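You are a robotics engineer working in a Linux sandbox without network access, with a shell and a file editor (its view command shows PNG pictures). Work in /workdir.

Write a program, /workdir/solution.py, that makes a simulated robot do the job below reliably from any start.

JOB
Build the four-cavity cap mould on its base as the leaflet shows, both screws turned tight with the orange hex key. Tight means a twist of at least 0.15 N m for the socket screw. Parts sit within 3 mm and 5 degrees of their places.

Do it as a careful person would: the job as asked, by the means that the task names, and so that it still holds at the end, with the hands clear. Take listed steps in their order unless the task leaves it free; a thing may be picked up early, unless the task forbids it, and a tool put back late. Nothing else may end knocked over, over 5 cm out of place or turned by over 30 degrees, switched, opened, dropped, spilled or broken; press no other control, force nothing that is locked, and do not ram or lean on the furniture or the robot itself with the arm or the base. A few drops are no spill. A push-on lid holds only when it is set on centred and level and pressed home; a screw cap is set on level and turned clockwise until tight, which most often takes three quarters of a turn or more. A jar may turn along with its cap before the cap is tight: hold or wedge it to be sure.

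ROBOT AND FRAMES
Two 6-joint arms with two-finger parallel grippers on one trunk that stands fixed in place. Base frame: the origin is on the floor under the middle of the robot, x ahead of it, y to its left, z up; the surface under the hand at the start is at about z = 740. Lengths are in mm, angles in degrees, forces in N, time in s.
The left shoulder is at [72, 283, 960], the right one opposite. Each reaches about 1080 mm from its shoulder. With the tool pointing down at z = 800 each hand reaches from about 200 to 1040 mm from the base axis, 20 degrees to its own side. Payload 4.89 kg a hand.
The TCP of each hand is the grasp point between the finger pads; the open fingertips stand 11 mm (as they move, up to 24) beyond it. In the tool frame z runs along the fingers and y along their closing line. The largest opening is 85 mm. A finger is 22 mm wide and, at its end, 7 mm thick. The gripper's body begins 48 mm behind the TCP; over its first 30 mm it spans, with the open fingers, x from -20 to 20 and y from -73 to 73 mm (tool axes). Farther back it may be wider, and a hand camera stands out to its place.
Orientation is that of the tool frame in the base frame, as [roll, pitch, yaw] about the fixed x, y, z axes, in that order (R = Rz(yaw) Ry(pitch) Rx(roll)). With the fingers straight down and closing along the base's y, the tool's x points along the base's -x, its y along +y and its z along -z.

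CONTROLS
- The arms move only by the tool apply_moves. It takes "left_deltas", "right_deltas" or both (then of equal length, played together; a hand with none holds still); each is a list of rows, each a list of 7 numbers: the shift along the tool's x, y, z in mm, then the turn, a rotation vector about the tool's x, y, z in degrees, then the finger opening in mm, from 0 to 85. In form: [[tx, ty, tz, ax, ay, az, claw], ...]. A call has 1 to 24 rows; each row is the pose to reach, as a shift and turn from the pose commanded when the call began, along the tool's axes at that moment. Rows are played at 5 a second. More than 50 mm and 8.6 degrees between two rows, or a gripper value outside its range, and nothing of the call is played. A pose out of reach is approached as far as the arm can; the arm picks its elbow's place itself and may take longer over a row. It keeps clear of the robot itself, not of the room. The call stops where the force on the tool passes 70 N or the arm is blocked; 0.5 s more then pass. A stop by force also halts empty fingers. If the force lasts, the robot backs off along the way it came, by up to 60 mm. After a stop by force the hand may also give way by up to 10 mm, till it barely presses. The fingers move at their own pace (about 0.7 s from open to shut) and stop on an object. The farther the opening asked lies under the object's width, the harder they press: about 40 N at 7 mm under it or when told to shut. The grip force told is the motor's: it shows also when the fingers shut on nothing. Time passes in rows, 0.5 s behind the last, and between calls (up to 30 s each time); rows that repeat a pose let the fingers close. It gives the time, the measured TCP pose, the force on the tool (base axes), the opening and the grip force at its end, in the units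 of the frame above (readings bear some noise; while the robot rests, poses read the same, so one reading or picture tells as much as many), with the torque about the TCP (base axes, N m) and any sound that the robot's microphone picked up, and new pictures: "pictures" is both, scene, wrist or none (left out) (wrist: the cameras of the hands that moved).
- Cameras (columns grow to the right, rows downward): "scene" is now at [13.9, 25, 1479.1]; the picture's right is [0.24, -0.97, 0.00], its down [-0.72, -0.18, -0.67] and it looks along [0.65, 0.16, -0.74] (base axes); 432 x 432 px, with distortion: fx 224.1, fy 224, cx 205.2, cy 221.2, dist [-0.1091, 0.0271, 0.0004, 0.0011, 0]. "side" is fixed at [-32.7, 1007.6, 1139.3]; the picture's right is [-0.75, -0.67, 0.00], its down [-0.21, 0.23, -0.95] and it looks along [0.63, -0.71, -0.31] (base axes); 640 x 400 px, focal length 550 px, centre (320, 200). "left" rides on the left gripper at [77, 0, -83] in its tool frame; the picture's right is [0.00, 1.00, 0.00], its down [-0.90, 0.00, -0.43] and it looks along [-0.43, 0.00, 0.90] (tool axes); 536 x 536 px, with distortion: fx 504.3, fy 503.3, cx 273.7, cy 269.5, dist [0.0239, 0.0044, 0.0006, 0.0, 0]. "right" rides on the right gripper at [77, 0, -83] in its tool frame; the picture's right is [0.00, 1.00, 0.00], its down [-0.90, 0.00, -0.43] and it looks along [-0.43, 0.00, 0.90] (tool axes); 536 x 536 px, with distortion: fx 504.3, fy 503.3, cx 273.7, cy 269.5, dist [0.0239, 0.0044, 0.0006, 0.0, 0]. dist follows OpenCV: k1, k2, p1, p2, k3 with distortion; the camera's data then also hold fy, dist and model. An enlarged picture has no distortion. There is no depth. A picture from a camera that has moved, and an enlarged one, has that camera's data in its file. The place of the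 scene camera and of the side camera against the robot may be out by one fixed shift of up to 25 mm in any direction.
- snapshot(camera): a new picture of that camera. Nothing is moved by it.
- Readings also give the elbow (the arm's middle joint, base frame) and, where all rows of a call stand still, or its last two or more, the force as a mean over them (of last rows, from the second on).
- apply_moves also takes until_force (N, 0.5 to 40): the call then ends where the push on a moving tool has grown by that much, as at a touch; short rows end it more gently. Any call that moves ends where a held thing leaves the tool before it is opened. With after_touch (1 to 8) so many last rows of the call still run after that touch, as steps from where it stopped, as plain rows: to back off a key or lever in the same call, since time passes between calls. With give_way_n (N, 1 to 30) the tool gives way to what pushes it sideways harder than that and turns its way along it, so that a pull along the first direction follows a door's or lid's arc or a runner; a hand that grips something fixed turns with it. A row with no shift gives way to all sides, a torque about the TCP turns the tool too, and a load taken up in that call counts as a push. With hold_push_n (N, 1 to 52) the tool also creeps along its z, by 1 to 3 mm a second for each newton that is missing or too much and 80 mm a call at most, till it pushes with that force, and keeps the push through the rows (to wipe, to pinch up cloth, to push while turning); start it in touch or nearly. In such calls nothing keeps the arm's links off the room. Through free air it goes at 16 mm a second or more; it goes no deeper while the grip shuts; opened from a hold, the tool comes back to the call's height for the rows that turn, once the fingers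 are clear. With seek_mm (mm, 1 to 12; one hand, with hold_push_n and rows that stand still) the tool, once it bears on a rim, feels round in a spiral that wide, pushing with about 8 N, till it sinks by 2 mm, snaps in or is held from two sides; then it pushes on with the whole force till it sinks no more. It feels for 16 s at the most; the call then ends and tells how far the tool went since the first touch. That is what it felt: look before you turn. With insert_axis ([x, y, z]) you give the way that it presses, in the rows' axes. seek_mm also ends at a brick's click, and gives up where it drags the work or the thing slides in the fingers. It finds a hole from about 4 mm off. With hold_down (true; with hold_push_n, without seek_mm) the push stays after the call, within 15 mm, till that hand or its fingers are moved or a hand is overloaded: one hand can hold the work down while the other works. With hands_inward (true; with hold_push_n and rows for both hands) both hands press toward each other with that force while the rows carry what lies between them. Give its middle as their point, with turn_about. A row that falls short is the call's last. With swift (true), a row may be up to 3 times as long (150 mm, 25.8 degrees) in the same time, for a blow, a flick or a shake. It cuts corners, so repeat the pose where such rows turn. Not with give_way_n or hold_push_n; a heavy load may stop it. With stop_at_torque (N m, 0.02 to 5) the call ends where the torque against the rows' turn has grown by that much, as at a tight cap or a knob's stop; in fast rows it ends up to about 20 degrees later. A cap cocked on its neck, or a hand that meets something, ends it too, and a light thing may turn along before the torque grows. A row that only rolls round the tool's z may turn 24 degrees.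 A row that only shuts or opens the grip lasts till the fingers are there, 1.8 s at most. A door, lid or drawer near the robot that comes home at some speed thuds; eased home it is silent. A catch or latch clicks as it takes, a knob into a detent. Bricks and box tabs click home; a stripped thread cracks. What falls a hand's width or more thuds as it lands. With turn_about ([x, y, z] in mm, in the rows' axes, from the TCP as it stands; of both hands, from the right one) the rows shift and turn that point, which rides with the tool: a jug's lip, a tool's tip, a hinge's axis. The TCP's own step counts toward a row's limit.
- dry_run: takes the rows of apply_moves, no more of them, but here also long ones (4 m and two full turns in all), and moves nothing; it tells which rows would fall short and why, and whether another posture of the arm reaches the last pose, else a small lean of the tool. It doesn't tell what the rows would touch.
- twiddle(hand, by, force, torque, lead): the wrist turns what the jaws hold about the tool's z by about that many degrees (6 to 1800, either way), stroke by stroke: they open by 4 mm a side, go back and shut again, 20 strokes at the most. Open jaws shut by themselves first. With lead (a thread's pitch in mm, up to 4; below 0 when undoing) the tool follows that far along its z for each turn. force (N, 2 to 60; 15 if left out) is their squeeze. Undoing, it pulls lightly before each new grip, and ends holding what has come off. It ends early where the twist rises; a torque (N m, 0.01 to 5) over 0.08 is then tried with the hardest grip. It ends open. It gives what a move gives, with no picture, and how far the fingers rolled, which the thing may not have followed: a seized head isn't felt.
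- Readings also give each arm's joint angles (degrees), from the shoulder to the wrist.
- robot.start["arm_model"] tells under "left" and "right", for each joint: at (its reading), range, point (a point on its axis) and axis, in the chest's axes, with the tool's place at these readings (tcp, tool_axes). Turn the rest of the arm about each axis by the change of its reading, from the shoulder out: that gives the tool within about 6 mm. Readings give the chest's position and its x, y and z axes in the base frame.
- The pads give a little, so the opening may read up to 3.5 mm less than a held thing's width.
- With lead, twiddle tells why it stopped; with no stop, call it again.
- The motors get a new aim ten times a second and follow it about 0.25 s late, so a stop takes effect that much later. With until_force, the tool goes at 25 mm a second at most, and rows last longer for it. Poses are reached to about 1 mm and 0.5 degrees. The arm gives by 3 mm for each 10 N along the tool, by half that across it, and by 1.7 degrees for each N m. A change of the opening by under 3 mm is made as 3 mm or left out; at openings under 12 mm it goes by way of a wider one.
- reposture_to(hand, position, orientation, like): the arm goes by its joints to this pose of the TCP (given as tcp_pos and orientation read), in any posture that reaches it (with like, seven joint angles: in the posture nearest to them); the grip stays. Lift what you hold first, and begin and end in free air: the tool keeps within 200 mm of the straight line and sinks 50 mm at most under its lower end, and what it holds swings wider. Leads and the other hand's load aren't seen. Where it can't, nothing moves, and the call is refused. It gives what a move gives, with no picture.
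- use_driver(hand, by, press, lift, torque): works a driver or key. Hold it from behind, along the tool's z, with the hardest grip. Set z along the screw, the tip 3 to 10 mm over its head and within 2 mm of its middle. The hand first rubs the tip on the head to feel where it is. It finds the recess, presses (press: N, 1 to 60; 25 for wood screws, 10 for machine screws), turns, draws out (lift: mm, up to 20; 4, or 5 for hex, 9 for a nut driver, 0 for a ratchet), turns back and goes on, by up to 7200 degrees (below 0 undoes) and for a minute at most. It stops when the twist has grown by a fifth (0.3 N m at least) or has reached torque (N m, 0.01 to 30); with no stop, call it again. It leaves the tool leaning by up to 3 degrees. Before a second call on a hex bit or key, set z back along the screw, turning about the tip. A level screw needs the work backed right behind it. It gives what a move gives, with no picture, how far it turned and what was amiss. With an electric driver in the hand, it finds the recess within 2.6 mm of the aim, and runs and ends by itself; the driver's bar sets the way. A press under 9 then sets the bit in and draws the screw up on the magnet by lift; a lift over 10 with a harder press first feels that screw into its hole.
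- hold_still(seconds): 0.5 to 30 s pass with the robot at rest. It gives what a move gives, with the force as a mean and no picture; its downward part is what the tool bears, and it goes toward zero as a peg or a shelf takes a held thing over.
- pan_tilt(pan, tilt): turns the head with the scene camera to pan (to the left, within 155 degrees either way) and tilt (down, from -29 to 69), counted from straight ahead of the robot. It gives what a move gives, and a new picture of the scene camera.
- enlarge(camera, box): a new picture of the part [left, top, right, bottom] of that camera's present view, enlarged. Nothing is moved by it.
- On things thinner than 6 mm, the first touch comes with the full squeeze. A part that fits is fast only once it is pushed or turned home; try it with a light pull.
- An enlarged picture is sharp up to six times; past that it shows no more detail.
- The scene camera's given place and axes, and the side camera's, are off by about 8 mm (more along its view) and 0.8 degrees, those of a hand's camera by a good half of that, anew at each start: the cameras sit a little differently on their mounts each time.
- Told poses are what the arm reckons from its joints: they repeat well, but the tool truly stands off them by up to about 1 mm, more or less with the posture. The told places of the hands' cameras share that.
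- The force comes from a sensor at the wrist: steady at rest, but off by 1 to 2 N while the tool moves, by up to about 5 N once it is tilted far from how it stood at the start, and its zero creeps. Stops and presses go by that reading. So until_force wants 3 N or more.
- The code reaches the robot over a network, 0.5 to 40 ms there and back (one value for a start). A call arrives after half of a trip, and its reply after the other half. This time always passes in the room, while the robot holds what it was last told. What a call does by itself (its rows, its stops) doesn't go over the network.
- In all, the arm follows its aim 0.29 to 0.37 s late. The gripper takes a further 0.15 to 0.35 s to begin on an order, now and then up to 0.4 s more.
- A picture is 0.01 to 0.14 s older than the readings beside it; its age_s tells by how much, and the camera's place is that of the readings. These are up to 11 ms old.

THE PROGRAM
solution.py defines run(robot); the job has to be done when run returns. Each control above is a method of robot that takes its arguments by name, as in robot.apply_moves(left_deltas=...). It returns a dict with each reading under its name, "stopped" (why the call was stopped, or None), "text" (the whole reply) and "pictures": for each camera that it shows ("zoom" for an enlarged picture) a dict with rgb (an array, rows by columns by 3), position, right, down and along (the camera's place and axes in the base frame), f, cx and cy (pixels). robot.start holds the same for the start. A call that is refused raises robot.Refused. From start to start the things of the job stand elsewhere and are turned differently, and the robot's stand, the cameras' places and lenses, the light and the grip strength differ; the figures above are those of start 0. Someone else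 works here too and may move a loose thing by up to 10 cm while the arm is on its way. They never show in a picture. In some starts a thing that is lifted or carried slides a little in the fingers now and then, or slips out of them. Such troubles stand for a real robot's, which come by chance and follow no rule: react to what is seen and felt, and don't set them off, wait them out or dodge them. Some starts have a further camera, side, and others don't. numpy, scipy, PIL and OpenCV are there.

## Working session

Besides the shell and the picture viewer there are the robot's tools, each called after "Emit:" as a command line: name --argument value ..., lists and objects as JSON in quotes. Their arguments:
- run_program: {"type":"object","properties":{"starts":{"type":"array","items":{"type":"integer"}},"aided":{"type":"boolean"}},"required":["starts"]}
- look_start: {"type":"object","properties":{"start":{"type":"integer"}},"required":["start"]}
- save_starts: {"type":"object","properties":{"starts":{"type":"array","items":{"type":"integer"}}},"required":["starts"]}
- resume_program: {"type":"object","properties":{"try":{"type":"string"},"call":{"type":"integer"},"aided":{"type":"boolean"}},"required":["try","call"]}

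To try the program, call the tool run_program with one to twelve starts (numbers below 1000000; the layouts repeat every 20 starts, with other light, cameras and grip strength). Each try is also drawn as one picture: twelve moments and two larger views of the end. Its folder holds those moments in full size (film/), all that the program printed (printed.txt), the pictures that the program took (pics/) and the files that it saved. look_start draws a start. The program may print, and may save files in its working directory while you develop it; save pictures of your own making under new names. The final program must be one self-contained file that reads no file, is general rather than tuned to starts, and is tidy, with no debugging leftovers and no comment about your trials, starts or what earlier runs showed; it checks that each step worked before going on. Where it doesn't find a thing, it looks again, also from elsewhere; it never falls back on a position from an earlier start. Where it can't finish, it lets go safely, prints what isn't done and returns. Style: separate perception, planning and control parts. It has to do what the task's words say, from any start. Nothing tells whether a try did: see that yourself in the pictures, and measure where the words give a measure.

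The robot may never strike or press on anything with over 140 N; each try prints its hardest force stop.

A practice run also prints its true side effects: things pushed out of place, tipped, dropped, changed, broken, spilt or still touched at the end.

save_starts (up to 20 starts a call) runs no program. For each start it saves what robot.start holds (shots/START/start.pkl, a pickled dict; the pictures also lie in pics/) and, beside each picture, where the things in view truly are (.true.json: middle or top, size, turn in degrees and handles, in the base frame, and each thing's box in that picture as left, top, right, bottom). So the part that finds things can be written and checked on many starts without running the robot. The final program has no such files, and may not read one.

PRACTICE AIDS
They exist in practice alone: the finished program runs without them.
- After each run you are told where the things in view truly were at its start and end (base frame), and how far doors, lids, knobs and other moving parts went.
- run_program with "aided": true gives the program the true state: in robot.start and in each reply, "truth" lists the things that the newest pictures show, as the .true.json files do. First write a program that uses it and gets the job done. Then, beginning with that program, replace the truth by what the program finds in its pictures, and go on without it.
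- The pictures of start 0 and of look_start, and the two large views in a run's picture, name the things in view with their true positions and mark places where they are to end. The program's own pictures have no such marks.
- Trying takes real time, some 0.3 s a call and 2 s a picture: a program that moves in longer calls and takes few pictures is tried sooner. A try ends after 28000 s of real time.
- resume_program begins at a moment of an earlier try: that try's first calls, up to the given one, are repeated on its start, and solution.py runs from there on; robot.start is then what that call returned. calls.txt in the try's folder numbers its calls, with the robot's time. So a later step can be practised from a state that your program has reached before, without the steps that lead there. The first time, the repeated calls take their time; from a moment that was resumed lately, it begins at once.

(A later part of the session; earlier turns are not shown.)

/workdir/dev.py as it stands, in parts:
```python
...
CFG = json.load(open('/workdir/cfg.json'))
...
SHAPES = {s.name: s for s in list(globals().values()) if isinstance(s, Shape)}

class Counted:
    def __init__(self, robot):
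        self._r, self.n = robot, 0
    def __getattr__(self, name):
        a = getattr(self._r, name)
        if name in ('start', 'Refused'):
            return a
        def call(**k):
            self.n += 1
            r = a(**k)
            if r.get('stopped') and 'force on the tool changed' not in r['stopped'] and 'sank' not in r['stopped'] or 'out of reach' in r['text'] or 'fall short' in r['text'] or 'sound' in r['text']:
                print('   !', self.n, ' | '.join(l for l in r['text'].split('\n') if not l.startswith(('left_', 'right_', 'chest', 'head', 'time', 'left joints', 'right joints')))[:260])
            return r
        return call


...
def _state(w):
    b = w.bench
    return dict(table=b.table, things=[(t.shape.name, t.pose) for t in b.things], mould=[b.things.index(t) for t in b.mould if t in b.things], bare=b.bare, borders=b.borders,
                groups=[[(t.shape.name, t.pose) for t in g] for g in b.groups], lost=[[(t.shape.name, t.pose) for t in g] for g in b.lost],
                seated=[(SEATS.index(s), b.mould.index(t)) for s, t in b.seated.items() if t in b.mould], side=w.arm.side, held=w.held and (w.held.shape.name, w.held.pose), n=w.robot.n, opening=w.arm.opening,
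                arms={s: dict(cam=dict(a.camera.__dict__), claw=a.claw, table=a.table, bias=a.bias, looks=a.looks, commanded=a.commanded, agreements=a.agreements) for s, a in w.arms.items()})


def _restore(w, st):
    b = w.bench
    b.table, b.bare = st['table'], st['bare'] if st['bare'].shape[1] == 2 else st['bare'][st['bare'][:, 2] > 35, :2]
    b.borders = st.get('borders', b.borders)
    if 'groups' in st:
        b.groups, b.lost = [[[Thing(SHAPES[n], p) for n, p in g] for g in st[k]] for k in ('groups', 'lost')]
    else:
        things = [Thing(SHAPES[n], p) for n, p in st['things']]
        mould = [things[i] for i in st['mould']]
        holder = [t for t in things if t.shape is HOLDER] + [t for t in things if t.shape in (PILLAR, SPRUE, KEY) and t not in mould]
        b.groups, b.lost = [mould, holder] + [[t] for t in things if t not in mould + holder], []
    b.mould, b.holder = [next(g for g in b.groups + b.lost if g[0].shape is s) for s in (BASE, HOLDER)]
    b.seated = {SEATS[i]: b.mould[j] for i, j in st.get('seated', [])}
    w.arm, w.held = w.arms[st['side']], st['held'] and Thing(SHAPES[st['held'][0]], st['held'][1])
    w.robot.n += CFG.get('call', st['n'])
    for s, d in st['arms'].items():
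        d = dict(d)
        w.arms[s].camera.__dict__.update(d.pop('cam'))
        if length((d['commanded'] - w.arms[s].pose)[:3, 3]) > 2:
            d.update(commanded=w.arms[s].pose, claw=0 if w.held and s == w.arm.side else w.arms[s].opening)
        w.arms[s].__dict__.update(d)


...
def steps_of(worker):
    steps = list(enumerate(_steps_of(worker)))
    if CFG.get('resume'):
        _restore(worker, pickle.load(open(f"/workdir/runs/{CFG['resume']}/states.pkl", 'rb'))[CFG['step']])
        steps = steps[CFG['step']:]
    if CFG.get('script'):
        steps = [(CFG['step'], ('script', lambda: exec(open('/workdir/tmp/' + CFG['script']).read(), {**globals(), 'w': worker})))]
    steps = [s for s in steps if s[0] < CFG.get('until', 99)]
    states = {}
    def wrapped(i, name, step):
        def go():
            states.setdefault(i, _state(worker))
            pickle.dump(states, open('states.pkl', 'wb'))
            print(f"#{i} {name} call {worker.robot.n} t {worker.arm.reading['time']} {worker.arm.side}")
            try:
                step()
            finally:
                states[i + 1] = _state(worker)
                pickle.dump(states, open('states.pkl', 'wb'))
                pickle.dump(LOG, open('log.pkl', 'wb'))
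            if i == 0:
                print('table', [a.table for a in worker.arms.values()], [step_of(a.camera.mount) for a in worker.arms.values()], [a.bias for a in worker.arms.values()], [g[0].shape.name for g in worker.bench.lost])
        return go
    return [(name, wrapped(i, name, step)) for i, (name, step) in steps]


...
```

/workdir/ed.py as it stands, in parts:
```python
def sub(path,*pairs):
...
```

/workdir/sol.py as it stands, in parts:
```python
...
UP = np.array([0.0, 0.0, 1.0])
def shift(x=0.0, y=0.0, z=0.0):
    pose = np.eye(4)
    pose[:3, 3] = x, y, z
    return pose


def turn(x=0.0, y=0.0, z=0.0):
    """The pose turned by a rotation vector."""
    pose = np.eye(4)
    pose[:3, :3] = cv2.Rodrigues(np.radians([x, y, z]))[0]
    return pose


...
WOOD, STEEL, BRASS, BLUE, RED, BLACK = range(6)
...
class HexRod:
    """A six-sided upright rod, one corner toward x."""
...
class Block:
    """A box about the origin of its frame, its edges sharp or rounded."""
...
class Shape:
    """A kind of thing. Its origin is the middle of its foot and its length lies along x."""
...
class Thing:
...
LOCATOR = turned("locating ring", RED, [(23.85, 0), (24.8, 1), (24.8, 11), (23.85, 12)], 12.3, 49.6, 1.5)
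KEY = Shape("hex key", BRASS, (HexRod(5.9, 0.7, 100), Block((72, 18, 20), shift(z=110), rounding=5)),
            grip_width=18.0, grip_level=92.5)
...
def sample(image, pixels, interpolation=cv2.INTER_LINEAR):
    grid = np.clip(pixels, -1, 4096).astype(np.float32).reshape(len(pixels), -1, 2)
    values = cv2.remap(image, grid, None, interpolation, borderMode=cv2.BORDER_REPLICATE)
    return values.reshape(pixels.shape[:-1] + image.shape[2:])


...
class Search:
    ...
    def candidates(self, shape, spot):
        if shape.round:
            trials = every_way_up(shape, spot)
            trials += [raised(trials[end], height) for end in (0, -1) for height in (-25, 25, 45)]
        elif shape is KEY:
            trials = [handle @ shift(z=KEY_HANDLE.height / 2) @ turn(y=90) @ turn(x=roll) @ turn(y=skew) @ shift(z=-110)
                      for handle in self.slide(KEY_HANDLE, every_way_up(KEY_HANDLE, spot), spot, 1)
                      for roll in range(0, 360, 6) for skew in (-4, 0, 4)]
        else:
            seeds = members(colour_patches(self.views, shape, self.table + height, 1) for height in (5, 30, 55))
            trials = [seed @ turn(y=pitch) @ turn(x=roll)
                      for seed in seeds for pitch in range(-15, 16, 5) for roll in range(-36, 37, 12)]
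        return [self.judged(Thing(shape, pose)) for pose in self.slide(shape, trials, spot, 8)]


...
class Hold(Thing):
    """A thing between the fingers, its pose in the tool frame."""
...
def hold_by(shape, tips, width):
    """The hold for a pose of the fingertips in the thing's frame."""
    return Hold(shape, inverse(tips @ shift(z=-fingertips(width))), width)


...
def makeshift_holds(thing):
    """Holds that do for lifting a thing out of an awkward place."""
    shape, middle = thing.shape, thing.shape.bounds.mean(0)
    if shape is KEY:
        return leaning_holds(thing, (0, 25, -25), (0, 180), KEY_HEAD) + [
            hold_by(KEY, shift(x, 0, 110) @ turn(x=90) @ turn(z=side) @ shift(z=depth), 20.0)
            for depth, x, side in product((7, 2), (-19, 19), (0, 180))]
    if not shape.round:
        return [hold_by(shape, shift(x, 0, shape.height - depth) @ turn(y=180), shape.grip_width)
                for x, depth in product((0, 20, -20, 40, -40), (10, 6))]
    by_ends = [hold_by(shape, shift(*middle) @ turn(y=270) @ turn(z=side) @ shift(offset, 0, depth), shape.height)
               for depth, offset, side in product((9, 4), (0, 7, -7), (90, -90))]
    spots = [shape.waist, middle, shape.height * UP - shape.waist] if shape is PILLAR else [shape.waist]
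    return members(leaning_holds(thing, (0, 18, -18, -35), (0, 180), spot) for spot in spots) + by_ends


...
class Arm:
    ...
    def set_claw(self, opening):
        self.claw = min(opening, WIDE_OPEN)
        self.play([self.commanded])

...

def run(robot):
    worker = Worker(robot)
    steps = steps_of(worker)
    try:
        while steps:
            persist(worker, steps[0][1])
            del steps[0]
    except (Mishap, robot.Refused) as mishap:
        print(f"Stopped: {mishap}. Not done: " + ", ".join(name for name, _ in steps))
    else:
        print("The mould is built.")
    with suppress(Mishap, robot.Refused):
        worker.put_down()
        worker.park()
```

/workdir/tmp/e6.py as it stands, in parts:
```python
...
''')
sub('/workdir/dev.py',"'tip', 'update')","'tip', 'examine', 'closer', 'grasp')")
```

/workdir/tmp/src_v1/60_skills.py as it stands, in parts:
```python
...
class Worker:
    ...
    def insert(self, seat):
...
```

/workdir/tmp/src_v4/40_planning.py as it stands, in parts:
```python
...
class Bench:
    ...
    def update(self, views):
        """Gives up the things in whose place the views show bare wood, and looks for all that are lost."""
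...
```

```bash
cd /workdir && sed -n 290,560p src/60_skills.py
```

```text
    def placings(self, posture, hold, pose):
        options = self.bench.grasps(posture, Thing(hold.shape, pose), [hold], self.arm.read("joint angles")[6])
        return sorted(options, key=lambda grasp: grasp.cost + 3 * (grasp.spin % 180 != 0))

    def able_postures(self, shape, pose):
        return [posture for posture in POSTURES if self.placings(posture, usual_holds(shape)[0], pose)]

    def best_placing(self, pose):
        options = self.placings(self.arm.posture, self.held, pose)
        if not options:
            raise Mishap(f"the hand cannot bring the {self.held.shape.name} to its place")
        return options[0]

    def holding_at(self, pose, height=0.0):
        """The tool pose that has the held thing so high above a pose."""
        return raised(pose, height) @ inverse(self.held.pose)

    def height_over(self, pose):
        return (self.arm.pose @ self.held.pose)[2, 3] - pose[2, 3]

    def let_go(self, pose, opening, group):
        """Opens the fingers and rises clear. The thing joins a group on the bench."""
        thing, self.held = Thing(self.held.shape, pose), None
        self.bench.add(thing, group)
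        self.arm.set_claw(opening)
        self.arm.glide(raised(self.arm.commanded, thing.shape.height - thing.shape.grip_level + 55))
        return thing

    def sink(self, pose, slide):
        """Feels down for as long as the held thing gets lower, setting it straight if it slides."""
        for force in (6, 8, 8, 8):
            gap = self.height_over(pose)
            self.feel(raised(self.arm.commanded, -max(gap, 0) - 3), force)
            self.note("touch", self.height_over(pose), self.arm.read("force"), (self.arm.pose - self.holding_at(pose))[:2, 3])
            if abs(self.height_over(pose)) < HOME:
                break
            if slide() > 2.0:
                if moved([self.held], self.arm.pose)[0].tilt > 6:
                    raise Mishap(f"the {self.held.shape.name} has turned in the fingers")
                self.glide(self.holding_at(pose, self.height_over(pose) + 2))
            elif not HOME < self.height_over(pose) < gap - 0.5:
                break

    def push_in(self, pose, lead, slide, spare=0.0):
        """Lowers the held thing into its hole, or over its pins, to a pose or to so much below it."""
        shape = self.held.shape
        self.glide(self.holding_at(pose, max(self.height_over(pose), lead + 15)))
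        self.arm.settle(self.holding_at(pose, lead + 7))
        try:
            if shape is not KEY and not shape.round:
                self.feel(raised(self.arm.commanded, -11), 4)
                if slide() > 2.0:
                    raise Mishap(f"the {shape.name} caught at one end")
            self.sink(pose, slide)
            for radius in (3, 4, 5):
                if self.height_over(pose) > HOME:
                    self.arm.seek(radius, 15, -UP)
                    self.check_grip()
                    self.note("seek", self.height_over(pose), (self.arm.pose - self.holding_at(pose))[:2, 3])
                    self.sink(pose, slide)
            if not -2.5 - spare < (gap := self.height_over(pose)) < HOME:
                raise Mishap(f"the {shape.name} stopped {gap:.1f} mm from its level")
        except Mishap:
            self.glide(raised(self.arm.commanded, lead + 10))
            raise

    def press_home(self, thing):
        """Presses on a sleeve with both fingertips, one on each side of its bore."""
        arm, opening = self.arm, 2 * thing.shape.holes[0][1] + 2
        tool = shift(*thing.top - apply(arm.commanded, fingertips(opening) * UP)) @ arm.commanded
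        arm.claw = opening
        self.glide(raised(tool, 20))
        self.feel(raised(tool, -4), 10)
        self.note("press", (arm.pose - tool)[2, 3])
        if (arm.pose - tool)[2, 3] > HOME:
            arm.seek(1.5, 15, -UP)
            self.note("press seek", (arm.pose - tool)[2, 3])
        gap = (arm.pose - tool)[2, 3]
        self.glide(raised(tool, 45))
        arm.set_claw(thing.shape.grip_width + 16)
        return gap

    def set_aside(self, takers):
        """Sets the held part on a free spot of the table, where one of these postures can take it."""
        shape = self.held.shape
        pose, placing = self.bench.resting_place(self.arm.posture, self.held, self.arm.pose[:3, 3], takers)
        pose = pose @ turn(z=placing.spin)
        self.travel(self.holding_at(pose, 70))
        with suppress(Mishap):
            self.check_hold()
        self.glide(self.holding_at(pose, 55))
        self.feel(self.holding_at(pose, 12), 4, 4.0)
        if self.height_over(pose) > 15:
            raise Mishap(f"something lies where the {shape.name} was to be set down")
        self.feel(self.holding_at(pose, -4), 3, 1.0)
        thing = self.let_go(pose, placing.opening, [])
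        if thing.tilt > 1:  # it may have rolled or tipped
            self.bench.mislay(thing)
            self.examine([thing], thing.middle)

    def put_down(self, takers=POSTURES):
        slot = self.bench.holder[0].pose @ KEY_SLOT
        if self.held and self.held.shape is KEY and self.held.tilt > 130 and self.placings(self.arm.posture, self.held, slot):
            self.stand_key_in_holder()
        elif self.held:
            self.set_aside(takers)

    def nearest(self, shape):
        if not self.bench.loose(shape):
            raise Mishap(f"the {shape.name} was not found")
        return min(self.bench.loose(shape), key=lambda thing: apart(thing.pose, self.arm.pose))

    def fetch(self, shape, able):
        """Takes a loose thing upright with one of the able postures, first moving it or standing it up if need be."""
        self.put_down()
        for _ in range(5):
            thing = self.nearest(shape)
            if self.pick(thing, able, righting_holds(thing)):
                if thing.upright:
                    return
            elif not self.pick(thing, POSTURES, righting_holds(thing) + makeshift_holds(thing)):
                break
            self.put_down(able)
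        raise Mishap(f"no hand can get at the {shape.name}")

    # ---- fitting parts ----

    def install(self, seat):
        bench, shape = self.bench, seat.shape
        if bench.seated.get(seat) in bench.mould:
            return
        if not self.held or self.held.shape is not shape:
            self.fetch(shape, self.able_postures(shape, raised(bench.seat_pose(seat), seat.proud)))
        placing = self.best_placing(raised(bench.seat_pose(seat), seat.proud))
        above = placing.tool(raised(bench.seat_pose(seat), seat.lead + 35))
        if shape.round:
            self.travel(lookout(self.hand(), above, bench.things), [raised(above, -seat.lead - 35)])
            self.check_mould(self.arm.look())
        else:
            self.check_pins(above)
            self.travel(above, [raised(above, -seat.lead - 35)])
        self.check_hold()
        pose = bench.seat_pose(seat) @ turn(z=placing.spin)
        self.push_in(raised(pose, seat.proud), seat.lead - seat.proud, self.check_hold, seat.proud)
        thing = bench.seated[seat] = self.let_go(pose, placing.opening, bench.mould)
        if seat.proud:
            self.press_home(thing)
        self.check_seated(thing)

    # ---- the key ----

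    def sight_key(self):
        """Measures in which direction the key's tip shows. Tells how far off it was thought to be."""
        held, before = self.held, self.held.pose
        for _ in range(2):
            view = self.arm.look_closer((self.arm.pose @ held.pose)[:3, 3], 25)
            tip = Thing(KEY_TIP, view.tool @ held.pose)
            pivot = view.tool @ shift(*held.pose[:3, 3])
            near, far = [Locator([view], [tip], pivot, [*reach, 0, 0, 0, 0], held=True).best()
                         for reach in ((3, 3), (15, 5))]
            fit = far if far.support > near.support + 0.08 else near
            self.note("tip", near, far, pivot=pivot)
            if fit.support >= PLAIN:
                held.pose = inverse(view.tool) @ fit.move @ tip.pose
                return apart(held.pose, before)
            self.check_hold()
        raise Mishap("the key's tip was not made out")

    def gauge_key(self, spot):
        """Finds how far off the sighted tip is, by touching a spot with it, and then how the key leans."""
        held = self.held
        self.glide(self.holding_at(spot, 25))
        self.feel(self.holding_at(spot, -10), 4)
        ray = (held.pose - CAMERA @ self.arm.camera.mount)[:3, 3]
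        self.note("gauge", self.height_over(spot))
        held.pose = shift(*ray * self.height_over(spot) / (spot[:3, :3] @ held.pose[:3, :3].T @ -ray)[2]) @ held.pose
        self.glide(raised(self.arm.pose, SIGHTING_HEIGHT))
        view = self.arm.look()
        pivot = view.tool @ shift(*held.pose[:3, 3])
        fit = Locator([view], moved([held], view.tool), pivot, [0, 0, 0, 1, 10, 1], held=True).best()
        self.note("hold", fit, pivot=pivot)
        held.pose = inverse(view.tool) @ fit.move @ view.tool @ held.pose
        self.note("key", step_of(turn(y=180) @ held.pose))

    def sighting_pose(self, spot):
        return self.holding_at(key_before(spot, self.held.pose, SIGHTING_HEIGHT))

    def stroke(self, head):
        """Sets the key on a screw and turns it clockwise, pressing. Tells whether the twist stopped it."""
        self.glide(self.holding_at(head, SCREW_TRAVEL + 4))
        self.feel(self.holding_at(head, -SOCKET_DEPTH - 2), 4)
        self.note("key touch", self.height_over(head))
        for _ in range(2):
            start = shift(*-head[:3, 3]) @ self.arm.commanded
            self.arm.play([level(head[:3, 3], -share * STROKE / 2) @ start for share in np.arange(1, 19) / 18],
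                          hold_push_n=8, stop_at_torque=2 * TIGHT_TORQUE)
            self.check_grip()
            if self.arm.reading["stopped"]:
                return "torque" in self.arm.reading["stopped"]
        return False

    def tighten(self, number):
        bench = self.bench
        screw = [thing for thing in bench.mould if thing.shape is SCREW][number]
        able = [posture for posture in self.able_postures(KEY, bench.holder[0].pose @ KEY_SLOT) if can_stroke(posture, screw.top)]
        if not self.held or self.held.width != KEY.grip_width or self.arm.posture not in able:
            self.fetch(KEY, able)
        arm = self.arm
        self.travel(raised(self.sighting_pose(stroke_start(arm.posture, bench.ledge(screw))), 30))
        self.check_mould(arm.look())
        head, ledge = [stroke_start(arm.posture, spot) for spot in (bench.tight_head(screw), bench.ledge(screw))]
        aims = [head, head] + [head @ shift(*apply(turn(z=angle), [0.9, 0, 0])) for angle in (0, 120, 240, 60, 180, 300)]
        in_doubt = True
        for _ in range(14):
            arm.follow(arm.posture.sweep(arm.commanded, self.sighting_pose(ledge)))
            self.check_grip()
            if self.sight_key() > 1.2 or in_doubt:
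                self.gauge_key(ledge)
            if length((self.held.pose - usual_holds(KEY)[0].pose)[:3, 3]) > 11:
                self.put_down()
                raise Mishap("the key has slid in the fingers")
            resisted = self.stroke(aims[0])
            short = self.height_over(head) + SOCKET_DEPTH
            self.note("stroke", short, resisted, arm.read("force"), arm.read("wrist_torque"))
            self.glide(raised(arm.pose, 28 - short))
            if resisted and abs(short) < HOME:
                screw.pose = raised(head, -SCREW.height)
                return
            missed = short > SCREW_TRAVEL
            in_doubt = missed or resisted or short < -HOME
            aims = aims[1:] + aims[:1] if missed else aims
        raise Mishap("the screw does not come tight")

    def put_key_back(self):
        slot = self.bench.holder[0].pose @ KEY_SLOT
        self.put_down()
        if not self.nearest(KEY).upright or apart(self.nearest(KEY).pose, slot) > 6:
            self.fetch(KEY, self.able_postures(KEY, slot))
            self.stand_key_in_holder()

    def stand_key_in_holder(self):
        bench, holder = self.bench, self.bench.holder[0]
        placing = self.best_placing(holder.pose @ KEY_SLOT)
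        middle = level(HOLDER.height * UP, 90 + placing.spin)
        self.travel(raised(self.sighting_pose(holder.pose @ middle), 20))
        self.refit(self.arm.look(), bench.holder, 6.0)
        with suppress(Mishap):
            self.sight_key()
        self.gauge_key(holder.pose @ middle)
        pose = holder.pose @ KEY_SLOT @ turn(z=placing.spin)
        self.push_in(pose, 29, lambda: 0.0)
        self.let_go(pose, placing.opening, bench.holder)

    def note(self, *values, **named):
        pass
```

```bash
cd /workdir && cat tmp/drop.py; cat tmp/ev4.py; cat tmp/ev.py; cat sumry.sh lg.sh; cat ed.py; cat dbg.py; cat build.py
```

```text
import random
def main():
    w.take_stock()
    b=w.bench
    print('table', [a.table for a in w.arms.values()])
    rng=random.Random(int(sum(w.robot.start['left_tcp_pos'])*10))
    shapes=[CORE,SCREW,PILLAR,BUSH,SPRUE,RING,LOCATOR,KEY,rng.choice([RETAINER,STRIPPER,CAVITY])]
    rng.shuffle(shapes)
    shapes=shapes[:8]
    events=[];truths=[]
    def shoot(tools):
        out=[]
        for tool in tools:
            with suppress(Mishap):
                w.travel(tool)
                r=w.robot.snapshot(camera=w.arm.side);truths.append(r.get('truth'))
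                out.append((w.robot.n,r.get('truth')))
        return out
    for shape in shapes:
        try:
            thing=rng.choice([t for t in b.loose(shape)])
            w.pick(thing,POSTURES)
            seat=[s for s in SEATS if s.shape is (SCREW if shape is KEY else shape)]
            spot=apply(b.mould[0].pose,[rng.choice(seat).x,0,seat[0].level+seat[0].lead+35])
            goal=tool_down(spot+UP*w.held.pose[2,3],w.arm.posture.heading_for(spot,rng.uniform(-120,120)))
            path=b.route(w.hand(),w.arm.commanded,goal) or [raised(w.arm.commanded,25)]
            k=rng.randrange(min(len(path),20)) if rng.random()<.6 else min(len(path),20)-1
            path=(path+path[-1:]*4)[:k+3]
            rows=w.arm.rows(path)
            for row in list(rows.values())[0][k:]: row[6]=85.0
            w.arm.reading=w.robot.apply_moves(**rows)
            w.arm.commanded=w.arm.pose;w.arm.set_claw(85)
            b.lost.append([w.held]);w.held=None
            spot=np.r_[w.arm.pose[:2,3],b.table]
            ev=dict(shape=shape.name,state=_state(w),spot=spot,k=k)
            ev['far']=shoot(poses_around(w.hand(),spot,b.things,300))
            found=[t for _,tr in ev['far'] for t in (tr['things'] if isinstance(tr,dict) and 'things' in tr else tr or []) if shape.name.split()[-1] in t['name'] and (shape is not CORE or t['name']=='core') and (shape.name.split()[0] in t['name'] or shape in (KEY,SCREW))
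                   and all(length(np.array(t['centre'])-o.middle)>12 for o in b.things if o.shape is shape)]
            print(shape.name,k,spot,found[:1])
            if found:
                t=ev['truth']=found[0];c=np.array(t['centre'],float)
                if not shape.round:
                    b.groups.append([Thing(shape,level(c,t['yaw'])@shift(*-shape.bounds.mean(0)))])
                ev['near']=shoot(poses_around(w.hand(),c,b.things,210)[::-1]) if shape.round else []
            b.lost=[]
            events.append(ev);pickle.dump(events,open('events.pkl','wb'))
        except Mishap as m:
            print(shape.name,m)
            if w.held: w.arm.set_claw(85);w.held=None
            b.lost=[]
        except (KeyError,TypeError) as m:
            print('ERR',repr(m),str(truths[-1])[:300]);events.append(ev);pickle.dump(events,open('events.pkl','wb'));b.lost=[]
main()
from ev import *
from multiprocessing import Pool
cv2.setNumThreads(1)
def run(evs):
    out=[];strays=[]
    for ev in evs:
        b,far,near=load(ev);shape=SHAPES[ev['shape']];t0=time.time()
        b.groups=[g for g in b.groups if not any(g[0].shape is s.shape and not s.shape.round for s in strays)]
        known=b.things+strays
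        S=Search(near or far,known,b.table);spots=S.suspect_spots(shape,b.over_table,2)
        C=[max(S.candidates(shape,s),key=lambda p:p[0],default=(0,None)) for s in (spots if shape.round or shape is KEY else spots[:1])]
        m,th=max(C,key=lambda p:p[0],default=(0,None))
        if th is None: out.append((shape.name,ev['id']+' none',np.zeros((200,200,3),np.uint8),None));continue
        v=max(S.views,key=lambda v:len(visible_edges(v,[th],known)))
        im=draw(v,[th],known,scale=1.5 if shape.round else 1,crop=200 if shape.round else 400);im=cv2.resize(im,(200,200),interpolation=cv2.INTER_AREA)
        cv2.putText(im,ev['id']+' '+' '.join('%.2f'%c[0] for c in C),(3,14),0,.5,(0,255,255))
        out.append((shape.name,f"{ev['id']} {shape.name[-5:]} {' '.join('%.2f'%c[0] for c in C)} {time.time()-t0:.0f}s",im,(ev['id'],shape.name,th.pose,m,'near' in ev and shape.round)))
        if m>.3: strays.append(th)
    return out
E=events();runs=sorted({e['id'][:2] for e in E})
with Pool(2) as p: R=sorted(members(p.map(run,[[e for e in E if e['id'][:2]==r] for r in runs],1)),key=lambda r:r[0])
pickle.dump([r[3] for r in R if r[3]],open('strays.pkl','wb'))
print(' | '.join(r[1] for r in R if not r[3] or r[3][4]));sheet([r[2] for r in R if not r[3] or not r[3][4]],9)
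import sys; sys.path.insert(0,'/workdir')
from dbg import *
import os
def events():
    out=[]
    for d in sorted(glob.glob('/workdir/runs/034*')):
        run=os.path.basename(d);pf=dict(picfiles(run))
        for i,ev in enumerate(pickle.load(open(d+'/events.pkl','rb'))):
            ev['id']=f'{run[-2:]}.{i}';ev['pf']=pf;out.append(ev)
    return out
def load(ev):
    st=ev['state'];b=Bench();b.table,b.bare,b.borders=st['table'],st['bare'],st['borders']
    b.groups,b.lost=[[[Thing(SHAPES[n],p) for n,p in g] for g in st[k]] for k in ('groups','lost')]
    b.mould,b.holder=[next(g for g in b.groups+b.lost if g[0].shape is s) for s in (BASE,HOLDER)]
    cam=Camera();cam.__dict__.update(st['arms'][st['side']]['cam'])
    return b,*[[View(picture(ev['pf'][n]),cam,85) for n,_ in ev.get(k,[])] for k in ('far','near')]
if __name__=='__main__':
    E=events();print(len(E));ims=[]
    for ev in sorted(E,key=lambda e:e['shape']):
        if 'truth' in ev and SHAPES[ev['shape']].round: continue
        b,far,near=load(ev)
        im=cv2.resize(far[1].rgb[:470,33:503,::-1],(200,200),interpolation=cv2.INTER_AREA);cv2.putText(im,ev['id']+' '+ev['shape'][:10],(3,14),0,.45,(0,255,255));ims.append(im)
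    sheet(ims,9)
#!/bin/bash
for d in /workdir/runs/$1*; do echo "== $(basename $d) strokes $(grep -c stroke $d/log.txt)"; awk '/^#/{s=$1} / touch | seek | press /{ if ($2!="key" && ($2!="touch" || $3>1 || $3<-1.2) && ($2!="press" || $3>0.8 || $3<-0.8)) printf "%s%s %s; ", s, $2=="touch"?"":" "$2, $3=="seek"?"S"$4:$3}' $d/log.txt; echo; grep '!' $d/log.txt | grep -v "torque grew" | cut -c1-170; python3 /workdir/holds.py $(basename $d); done
#!/bin/bash
# compact log: lg.sh run [from-regex] [lines]
sed -n "/${2:-.}/,\$p" /workdir/runs/$1/log.txt | sed -E 's/ +/ /g; s/\[ /[/g; s/( -?0\.)+ ?\]/]/g; s/ \]/]/g; s/(core retainer|stripper|cavity) plate/\1/; s/(socket|guide|mould) //' | cut -c1-${4:-150} | head -${3:-60}
def sub(path,*pairs):
    p='/workdir/src/'+[f for f in __import__('os').listdir('/workdir/src') if f.startswith(path)][0] if path[0].isdigit() else path
    s=open(p).read()
    for a,b in zip(pairs[::2],pairs[1::2]):
        if isinstance(a,tuple):
            assert s.count(a[0])==1,(s.count(a[0]),a[0]);i=s.index(a[0]);j=s.index(a[1],i+1) if a[1] else len(s);s=s[:i]+b+s[j:]
        else:
            assert s.count(a)==1,(s.count(a),a);s=s.replace(a,b)
    open(p,'w').write(s)
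import numpy as np,cv2,pickle,json,glob,time
from sol import *
np.set_printoptions(precision=2,suppress=True,linewidth=170)
def draw(view,things,others=(),held=False,scale=1,crop=None,col=(0,255,0),img=None,text=None):
    im=cv2.resize(view.rgb[...,::-1],None,fx=scale,fy=scale,interpolation=cv2.INTER_CUBIC) if img is None else img
    if things:
        e=visible_edges(view,things,others,held)
        for p in (view.project(e[:,0])+.5)*scale: cv2.circle(im,(int(p[0]),int(p[1])),1 if scale>1 else 0,col,-1)
    if crop:
        c=((view.project(things[0].middle)+.5)*scale).astype(int);im=cv2.copyMakeBorder(im,*[crop]*4,0);c=np.clip(c,0,int(536*scale))
        im=im[c[1]+crop//2:c[1]+crop//2+crop,c[0]+crop//2:c[0]+crop//2+crop].copy()
    if text: cv2.putText(im,text,(3,14),0,.45,(0,255,255))
    return im
def sheet(ims,cols,out='/workdir/tmp/a.png'):
    ims=list(ims)
    while len(ims)%cols: ims.append(np.zeros_like(ims[0]))
    cv2.imwrite(out,np.vstack([np.hstack(ims[i:i+cols]) for i in range(0,len(ims),cols)]))
def truth(n):
    return json.load(open(glob.glob(f'/workdir/shots/{n%20}/pics/*scene.true.json')[0]))['things']
def survey(n):
    d=pickle.load(open(glob.glob(f'/workdir/runs/*_start{n}/survey.pkl')[-1],'rb'))
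    cams={'left':Camera(),'right':Camera()};views=[View(p,cams[p['side']],85) for p in d]
    for c in cams.values(): c.learn_wood([v for v in views if v.camera is c])
    return views
def picture(path):
    p=json.load(open(path.replace('.png','.json')));p['rgb']=cv2.imread(path)[...,::-1].copy();return p
def cam1():
    cam=Camera();cam.mount=motion([3.9,3.87,-8.92,.49,.34,-.14]);cam.calibrated=True
    cam.learn_wood([View(p,cam,85) for p in pickle.load(open('/workdir/runs/003_start1/views.pkl','rb'))]);return cam
SHAPES={s.name:s for s in list(globals().values()) if isinstance(s,Shape)}
def logs(run): return pickle.load(open(f'/workdir/runs/{run}/log.pkl','rb'))
def moment(run,n,which=-1,zoom=False,log=None):
    """view, things, mould, held (base frame) for the note at call n"""
    st=[s for k,_,s in (log or logs(run)) if k==n][which]
    cam=Camera();cam.__dict__.update(st['arms'][st['side']]['cam'])
    name='zoom' if zoom else st['side']
    f=[p for k,p in picfiles(run) if k<=n and p.endswith(name+'.png')][-1]
    v=View(picture(f),cam,st['opening']);things=[Thing(SHAPES[a],p) for a,p in st['things']]
    return v,things,[things[i] for i in st['mould']],([Thing(SHAPES[st['held'][0]],v.tool@st['held'][1])] if st['held'] else [])
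def show(run,ns,cols=3,scale=1.2,zoom=False):
    ims=[]
    for n in ns:
        v,things,mould,held=moment(run,n,zoom=zoom)
        im=draw(v,things,held,scale=scale,text=f'{run} {n}')
        if held: draw(v,held,held=True,scale=scale,img=im,col=(255,0,255))
        ims.append(im)
    if cols: sheet(ims,cols)
    return ims
def picfiles(run):
    import re
    ns=[int(re.match(r'\D*(\d+)',l).group(1)) for l in open(f'/workdir/runs/{run}/calls.txt') if 'snapshot' in l or 'enlarge' in l]
    fs=sorted([f for f in glob.glob(f'/workdir/runs/{run}/pics/*.png') if '/000_' not in f],key=lambda f:int(f.split('/')[-1].split('_')[0]))
    return list(zip(ns[-len(fs):],fs))
def bench_at(run,n=None,step=None):
    st=pickle.load(open(f'/workdir/runs/{run}/states.pkl','rb'))[step] if step is not None else [s for k,_,s in logs(run) if k<=n][-1]
    b=Bench();b.table,b.bare=st['table'],st['bare'];b.borders=st.get('borders',b.borders)
    b.groups,b.lost=[[[Thing(SHAPES[n],p) for n,p in g] for g in st[k]] for k in ('groups','lost')]
    b.mould,b.holder=[next(g for g in b.groups+b.lost if g[0].shape is s) for s in (BASE,HOLDER)]
    return b,st

def layout(n):
    st=pickle.load(open('/workdir/tmp/layouts.pkl','rb'))[n]
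    b=Bench();b.bare=st['bare'];b.groups,b.lost=[[Thing(SHAPES[a],p) for a,p in g] for g in st['groups']],[]
    b.mould,b.holder=[next(g for g in b.groups if g[0].shape is s) for s in (BASE,HOLDER)]
    return b
import glob,sys
parts=sorted(glob.glob('/workdir/src/[0-9]*.py'))
text=''.join(open(p).read() for p in parts).rstrip()+'\n'
open('/workdir/sol.py','w').write(text)
if len(sys.argv)>1:
    for extra in sys.argv[1:]:
        if extra!='final': text+='\n\n'+open(extra).read()
    open('/workdir/solution.py','w').write(text)
```

View /workdir/tmp/a.png

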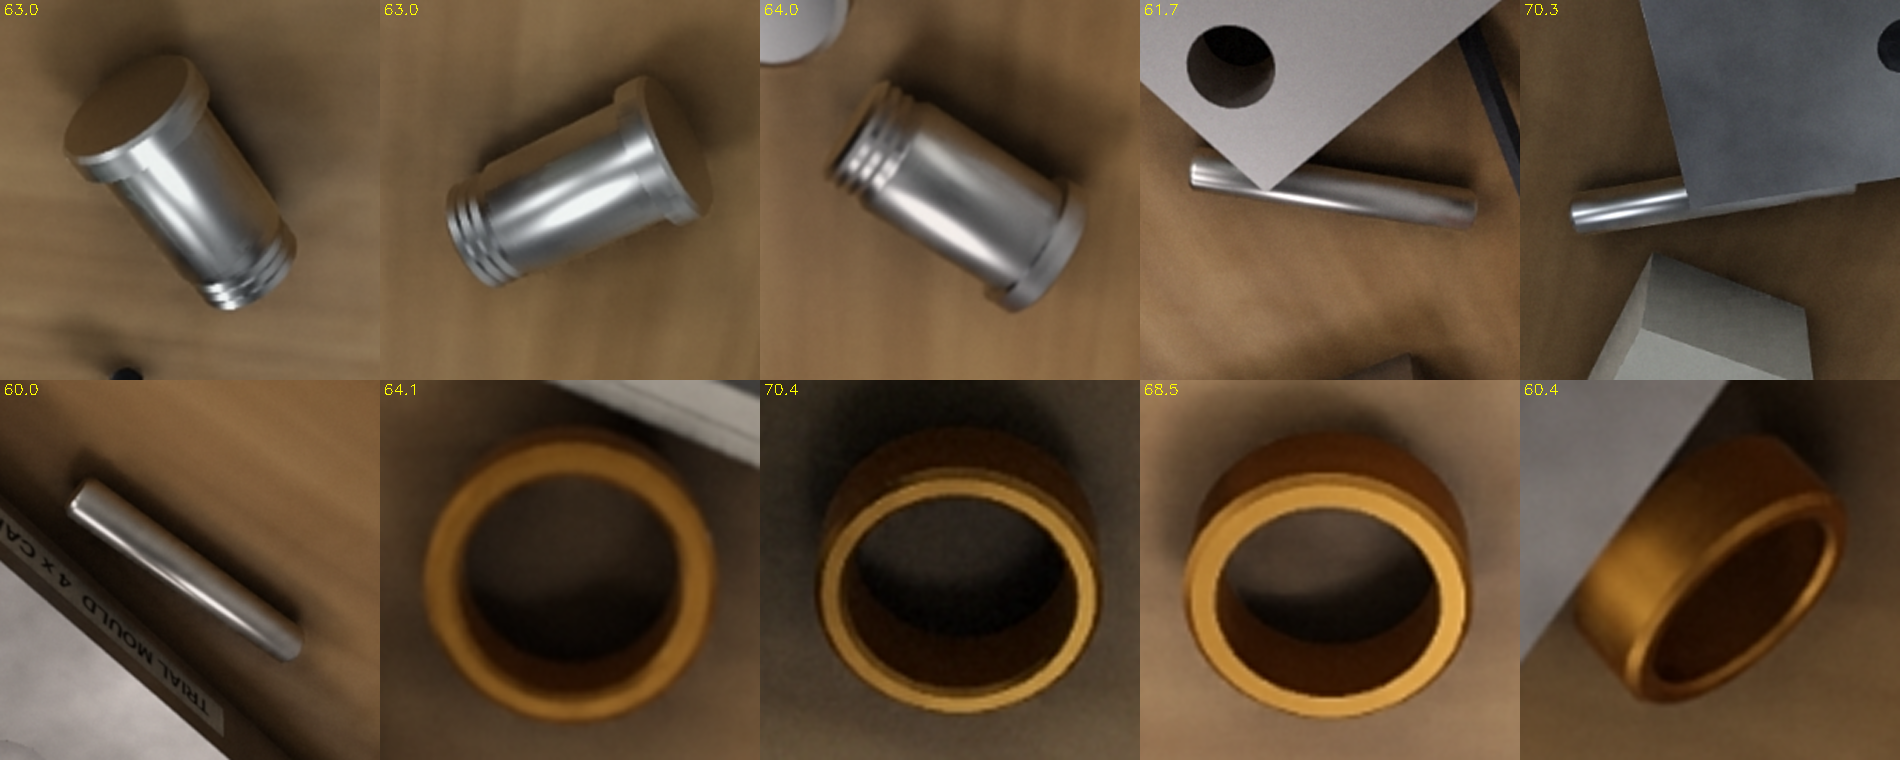

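```bash
cd /workdir && for f in runs/0[23]*/log.txt; do grep -B3 -m3 "left the tool\|slipped out" $f | sed -E 's/ +/ /g' | cut -c1-130 | awk -v f=$(basename $(dirname $f)) '{print f": "$0}'; done | grep -v "^034" | head -70; ls runs | wc -l; du -sh runs; df -h /workdir | tail -1
```

```text
027_start40: #16 fit the stripper ring call 381 t 827.6 left
027_start40:  383 refit stripper ring 0.90/167 [-0.81 0.55 0. 0. 0. 0. ]
027_start40:  385 refit stripper ring 0.89/166 [0.06 0.1 0. 0. 0. 0. ]
027_start40:  ! 389 left joints allow a turn about the tool's z of: [190.0, -150.0] | stopped in row 5 (left hand): the held thing left the too
027_start40: the left arm fell short; trying again
027_start40: #16 fit the stripper ring call 389 t 843.4 left
027_start40: the stripper ring slipped out of the fingers; trying again
027_start40: --
027_start40: #22 fit the locating ring call 520 t 1084.5 left
027_start40:  522 refit locating ring 0.92/205 [0.45 0.16 0. 0. 0. 0. ]
027_start40:  524 refit locating ring 0.91/205 [-0.05 -0.16 0. 0. 0. 0. ]
027_start40:  ! 528 left joints allow a turn about the tool's z of: [210.0, -130.0] | stopped in row 9 (left hand): the held thing left the too
027_start44: #15 fit the stripper ring call 378 t 801.5 left
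027_start44:  380 refit stripper ring 0.86/166 [ 0.27 -0.88 0. 0. 0. 0. ]
027_start44:  382 refit stripper ring 0.87/166 [0.1 0.07 0. 0. 0. 0. ]
027_start44:  ! 386 left joints allow a turn about the tool's z of: [150.0, -190.0] | stopped in row 4 (left hand): the held thing left the too
027_start44: the stripper ring slipped out of the fingers; trying again
027_start44: --
027_start44: #17 fit the stripper ring call 423 t 877.5 left
027_start44:  427 refit stripper ring 0.90/166 [-0.23 0.1 -0.05 0. 0. 0. ]
027_start44:  429 refit stripper ring 0.87/166 [0.36 0.02 0.08 0. 0. 0. ]
027_start44:  ! 431 right joints allow a turn about the tool's z of: [180.0, -160.0] | stopped in row 1 (right hand): the held thing left the t
028_start44:  [ 0.25 0.97 0.05 -391.69]
028_start44:  [ 0.21 0. -0.98 770.61]
028_start44:  [ 0. 0. 0. 1. ]] 48.8 [ 0.3 -0.5 -1. ]
028_start44:  ! 434 right joints allow a turn about the tool's z of: [180.0, -160.0] | stopped in row 1 (right hand): the held thing left the t
028_start44: --
028_start44: chest position: [-0.1, 0.2, 960.0]
028_start44: chest axes: [[1.0, 0.0001, 0.0], [-0.0001, 1.0, -0.0001], [0.0, 0.0001, 1.0]]
028_start44: head pan, tilt: [11.3, 61.4]
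028_start44: stopped in row 1 (right hand): the held thing left the tool; the commanded pose is now the measured one
029_start44: tips touch table at 21.48768899537572 model 21.17 48.8
029_start44: 32.8 [-0.3 -0.3 1.1] 28.9 24.587688995375743
029_start44: 32.8
029_start44:  ! 392 left joints allow a turn about the tool's z of: [160.0, -180.0] | stopped in row 4 (left hand): the held thing left the too
031_start46:  416 tip 0.36/47 [-1.04 -2.77 0. 0. 0. 0. ] 0.37/47 [ 8.75 -1.41 0. 0. 0. 0. ]
031_start46: the key's tip was not made out; trying again
031_start46: #9 tighten a screw call 416 t 831.1 right
031_start46:  ! 419 stopped in row 7 (right hand): the held thing left the tool; the commanded pose is now the measured one
031_start46: Stopped: the hex key slipped out of the fingers. Not done: tighten a screw, put the key back, fit the guide pillar, fit the guide 
031_start52:  347 trim core retainer plate 0.75/234 [ 0.21 -0.07 -0.04 -0.02 0. -0.11]
031_start52:  348 tip 0.15/43 [3.32 3.51 0. 0. 0. 0. ] 0.34/47 [ 5.39 -4.22 0. 0. 0. 0. ]
031_start52: the key's tip was not made out; trying again
031_start52:  ! 350 stopped in row 11 (left hand): the held thing left the tool; the commanded pose is now the measured one
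031_start52: the hex key slipped out of the fingers; trying again
032_start46:  372 refit holder 0.78/450 [-0.13 -0.25 0. 0. 0. -0.03]
032_start46:  372 own 0.88/181 [-0.12 -0.25 0. 0. 0. -0.02]
032_start46:  372 trim guide pillar 0.71/75 [-0.43 -0.01 0. -0.04 0.15 0. ]
032_start46:  ! 375 stopped in row 3 (left hand): the held thing left the tool; the commanded pose is now the measured one
032_start46: the guide pillar slipped out of the fingers; trying again
032_start54: #1 fit the core call 76 t 154.4 left
032_start54:  79 refit core 0.75/194 [-0.03 -0.2 0. 0. 0. 0. ]
032_start54:  81 refit core 0.75/194 [-0.1 0.16 0. 0. 0. 0. ]
032_start54:  ! 86 stopped in row 10 (left hand): the held thing left the tool; the commanded pose is now the measured one
032_start54: the core slipped out of the fingers; trying again
032_start55: #17 fit the stripper ring call 600 t 1118.7 right
032_start55:  604 refit stripper ring 0.88/166 [1.54 0.03 0. 0. 0. 0. ]
032_start55:  606 refit stripper ring 0.89/166 [ 0.22 -0.05 0. 0. 0. 0. ]
032_start55:  ! 609 stopped in row 3 (right hand): the held thing left the tool; the commanded pose is now the measured one
032_start55: the stripper ring slipped out of the fingers; trying again
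032_start55: --
032_start55: #17 fit the stripper ring call 616 t 1146.2 right
032_start55:  619 refit stripper ring 0.88/167 [0.78 0.27 0. 0. 0. 0. ]
032_start55:  621 refit stripper ring 0.89/167 [ 0.24 -0.01 0. 0. 0. 0. ]
032_start55:  ! 624 stopped in row 3 (right hand): the held thing left the tool; the commanded pose is now the measured one
69
1.7G	runs
/dev/vda        252G  3.2G   78G   4% /
```

```bash
cd /workdir && cat > tmp/e7.py <<'EOF'
import sys; sys.path.insert(0,'/workdir')
from ed import sub
sub('20', '''KEY = Shape("hex key", BRASS, (HexRod(5.9, 0.7, 100), Block((72, 18, 20), shift(z=110), rounding=5)),''',
'''KEY_HEAD = 110 * UP  # the middle of the key's handle
KEY = Shape("hex key", BRASS, (HexRod(5.9, 0.7, 100), Block((72, 18, 20), shift(*KEY_HEAD), rounding=5)),''')
sub('30', "@ turn(y=skew) @ shift(z=-110)", "@ turn(y=skew) @ shift(*-KEY_HEAD)")
sub('40', "hold_by(KEY, shift(x, 0, 110) @", "hold_by(KEY, shift(*KEY_HEAD) @ shift(x) @")
sub('/workdir/dev.py',
'''            self.n += 1
            r = a(**k)
''','''            self.n += 1
            r = self.sabotage(a, k) if name == 'apply_moves' else a(**k)
''',
'''    def __getattr__(self, name):
''','''    def sabotage(self, a, k):
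        w = DROPS.get('worker')
        if len(k) == 1 and w and w.held and DROPS.get('step') in DROPS['plan']:
            (key, rows), = k.items()
            left = DROPS['plan'][DROPS['step']]
            if len(rows) >= 3 and (left < len(rows) - 1 or DROPS.get('calls', 0) >= 1):
                at = min(left, len(rows) - 2)
                del DROPS['plan'][DROPS['step']]
                DROPS['calls'] = 0
                rows = [list(r) for r in (rows + rows[-1:] * 3)[:at + 3]]
                for row in rows[at:]:
                    row[6] = min(85.0, w.arm.opening + 14)
                a(**{key: rows})
                self.n += 1
                r = dict(a(**{key: [[0.0] * 7]}))
                r['stopped'] = 'the held thing left the tool'
                print('DROP', DROPS['step'], w.held.shape.name, 'call', self.n, 'at', r[key.split('_')[0] + '_tcp_pos'])
                return r
            if len(rows) >= 3:
                DROPS['plan'][DROPS['step']] = max(0, left - len(rows) + 1)
                DROPS['calls'] = DROPS.get('calls', 0) + 1
        return a(**k)
    def __getattr__(self, name):
''',
'''class Counted:
''','''DROPS = {'plan': {}}


class Counted:
''',
"held=w.held and (w.held.shape.name, w.held.pose)", "held=w.held and (w.held.shape.name, w.held.pose, w.held.width)",
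"st['held'] and Thing(SHAPES[st['held'][0]], st['held'][1])", "st['held'] and Hold(SHAPES[st['held'][0]], *st['held'][1:])",
'''    states = {}
''','''    states = {}
    if CFG.get('drops'):
        import random
        rng = random.Random(str(worker.robot.start['left_tcp_pos']) + str(worker.robot.start['pictures']['left']['f']) + str(CFG.get('seed')))
        kinds = CFG.get('kinds') or [[1, 2, 3, 4], [6, 7], [8, 9], [11, 12], [14, 15, 16, 17], [19, 20], [21], [22], [5, 13, 18]]
        DROPS.update(worker=worker, plan={rng.choice(kind): rng.randrange(1, 14) for kind in rng.sample(kinds, CFG['drops'])})
''',
'''            try:
                step()
''','''            DROPS['step'] = i
            try:
                step()
''',
'''def run(robot):
    import io''','''_persist = persist


def persist(worker, step):
    try:
        _persist(worker, step)
    except Mishap as m:
        if not CFG.get('drops'):
            raise
        print('GAVE UP step', DROPS.get('step'), m)
        if worker.held:
            worker.arm.set_claw(85); worker.held = None
        DROPS['fails'] = DROPS.get('fails', 0) + 1
        worker.bench.lost = []
        if DROPS['fails'] >= 2:
            raise


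def run(robot):
    import io''')
EOF
python3 tmp/e7.py && cp sol.py tmp/sol_old.py; ps aux | grep ev4 | head -3; cat tmp/ev4.txt
```

```text
(no output)
```

```bash
cd /workdir && while pgrep -f ev4.py >/dev/null 2>&1 && [ ! -f tmp/strays.pkl ]; do sleep 5; done; sleep 3; cat tmp/ev4.txt
```

```text
60.2 core 0.43 0.43 29s | 61.0 core 0.36 0.39 18s | 62.1 core 0.37 0.22 28s | 63.0 core 0.49 0.49 27s | 64.0 core 0.47 0.47 29s | 65.2 core 0.46 0.46 30s | 66.1 core 0.59 0.03 25s | 67.1 core 0.55 0.35 21s | 69.1 core 0.62 0.20 33s | 70.0 core 0.44 0.49 29s | 71.6 core 0.47 0.47 40s | 60.1  bush 0.64 0.27 14s | 61.3  bush 0.68 0.44 11s | 63.7  bush 0.58 0.12 15s | 64.6  bush 0.63 0.19 15s | 66.5  bush 0.69 0.13 17s | 67.5  bush 0.67 0.24 17s | 69.4  bush 0.69 0.08 21s | 70.5  bush 0.66 14s | 71.1  bush 0.70 0.11 20s | 60.0 illar 0.51 0.27 22s | 61.7 illar 0.46 0.46 21s | 62.6 illar 0.55 0.50 17s | 63.6 illar 0.60 0.27 20s | 64.5 illar 0.56 0.26 21s | 65.5 illar 0.42 0.40 20s | 66.3 illar 0.63 0.51 24s | 67.6 illar 0.61 0.19 22s | 68.6 illar 0.42 0.13 30s | 69.2 illar 0.46 0.48 25s | 70.3 illar 0.27 0.50 25s | 60.4  ring 0.70 0.36 9s | 61.6  ring 0.88 0.36 9s | 64.1  ring 0.80 0.19 10s | 66.6  ring 0.68 0.26 10s | 67.3  ring 0.81 0.37 10s | 68.5  ring 0.89 0.09 11s | 69.5  ring 0.82 0.23 11s | 70.4  ring 0.83 0.07 12s | 71.3  ring 0.81 0.10 12s

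real	13m58.067s
user	25m46.315s
sys	0m5.576s
```

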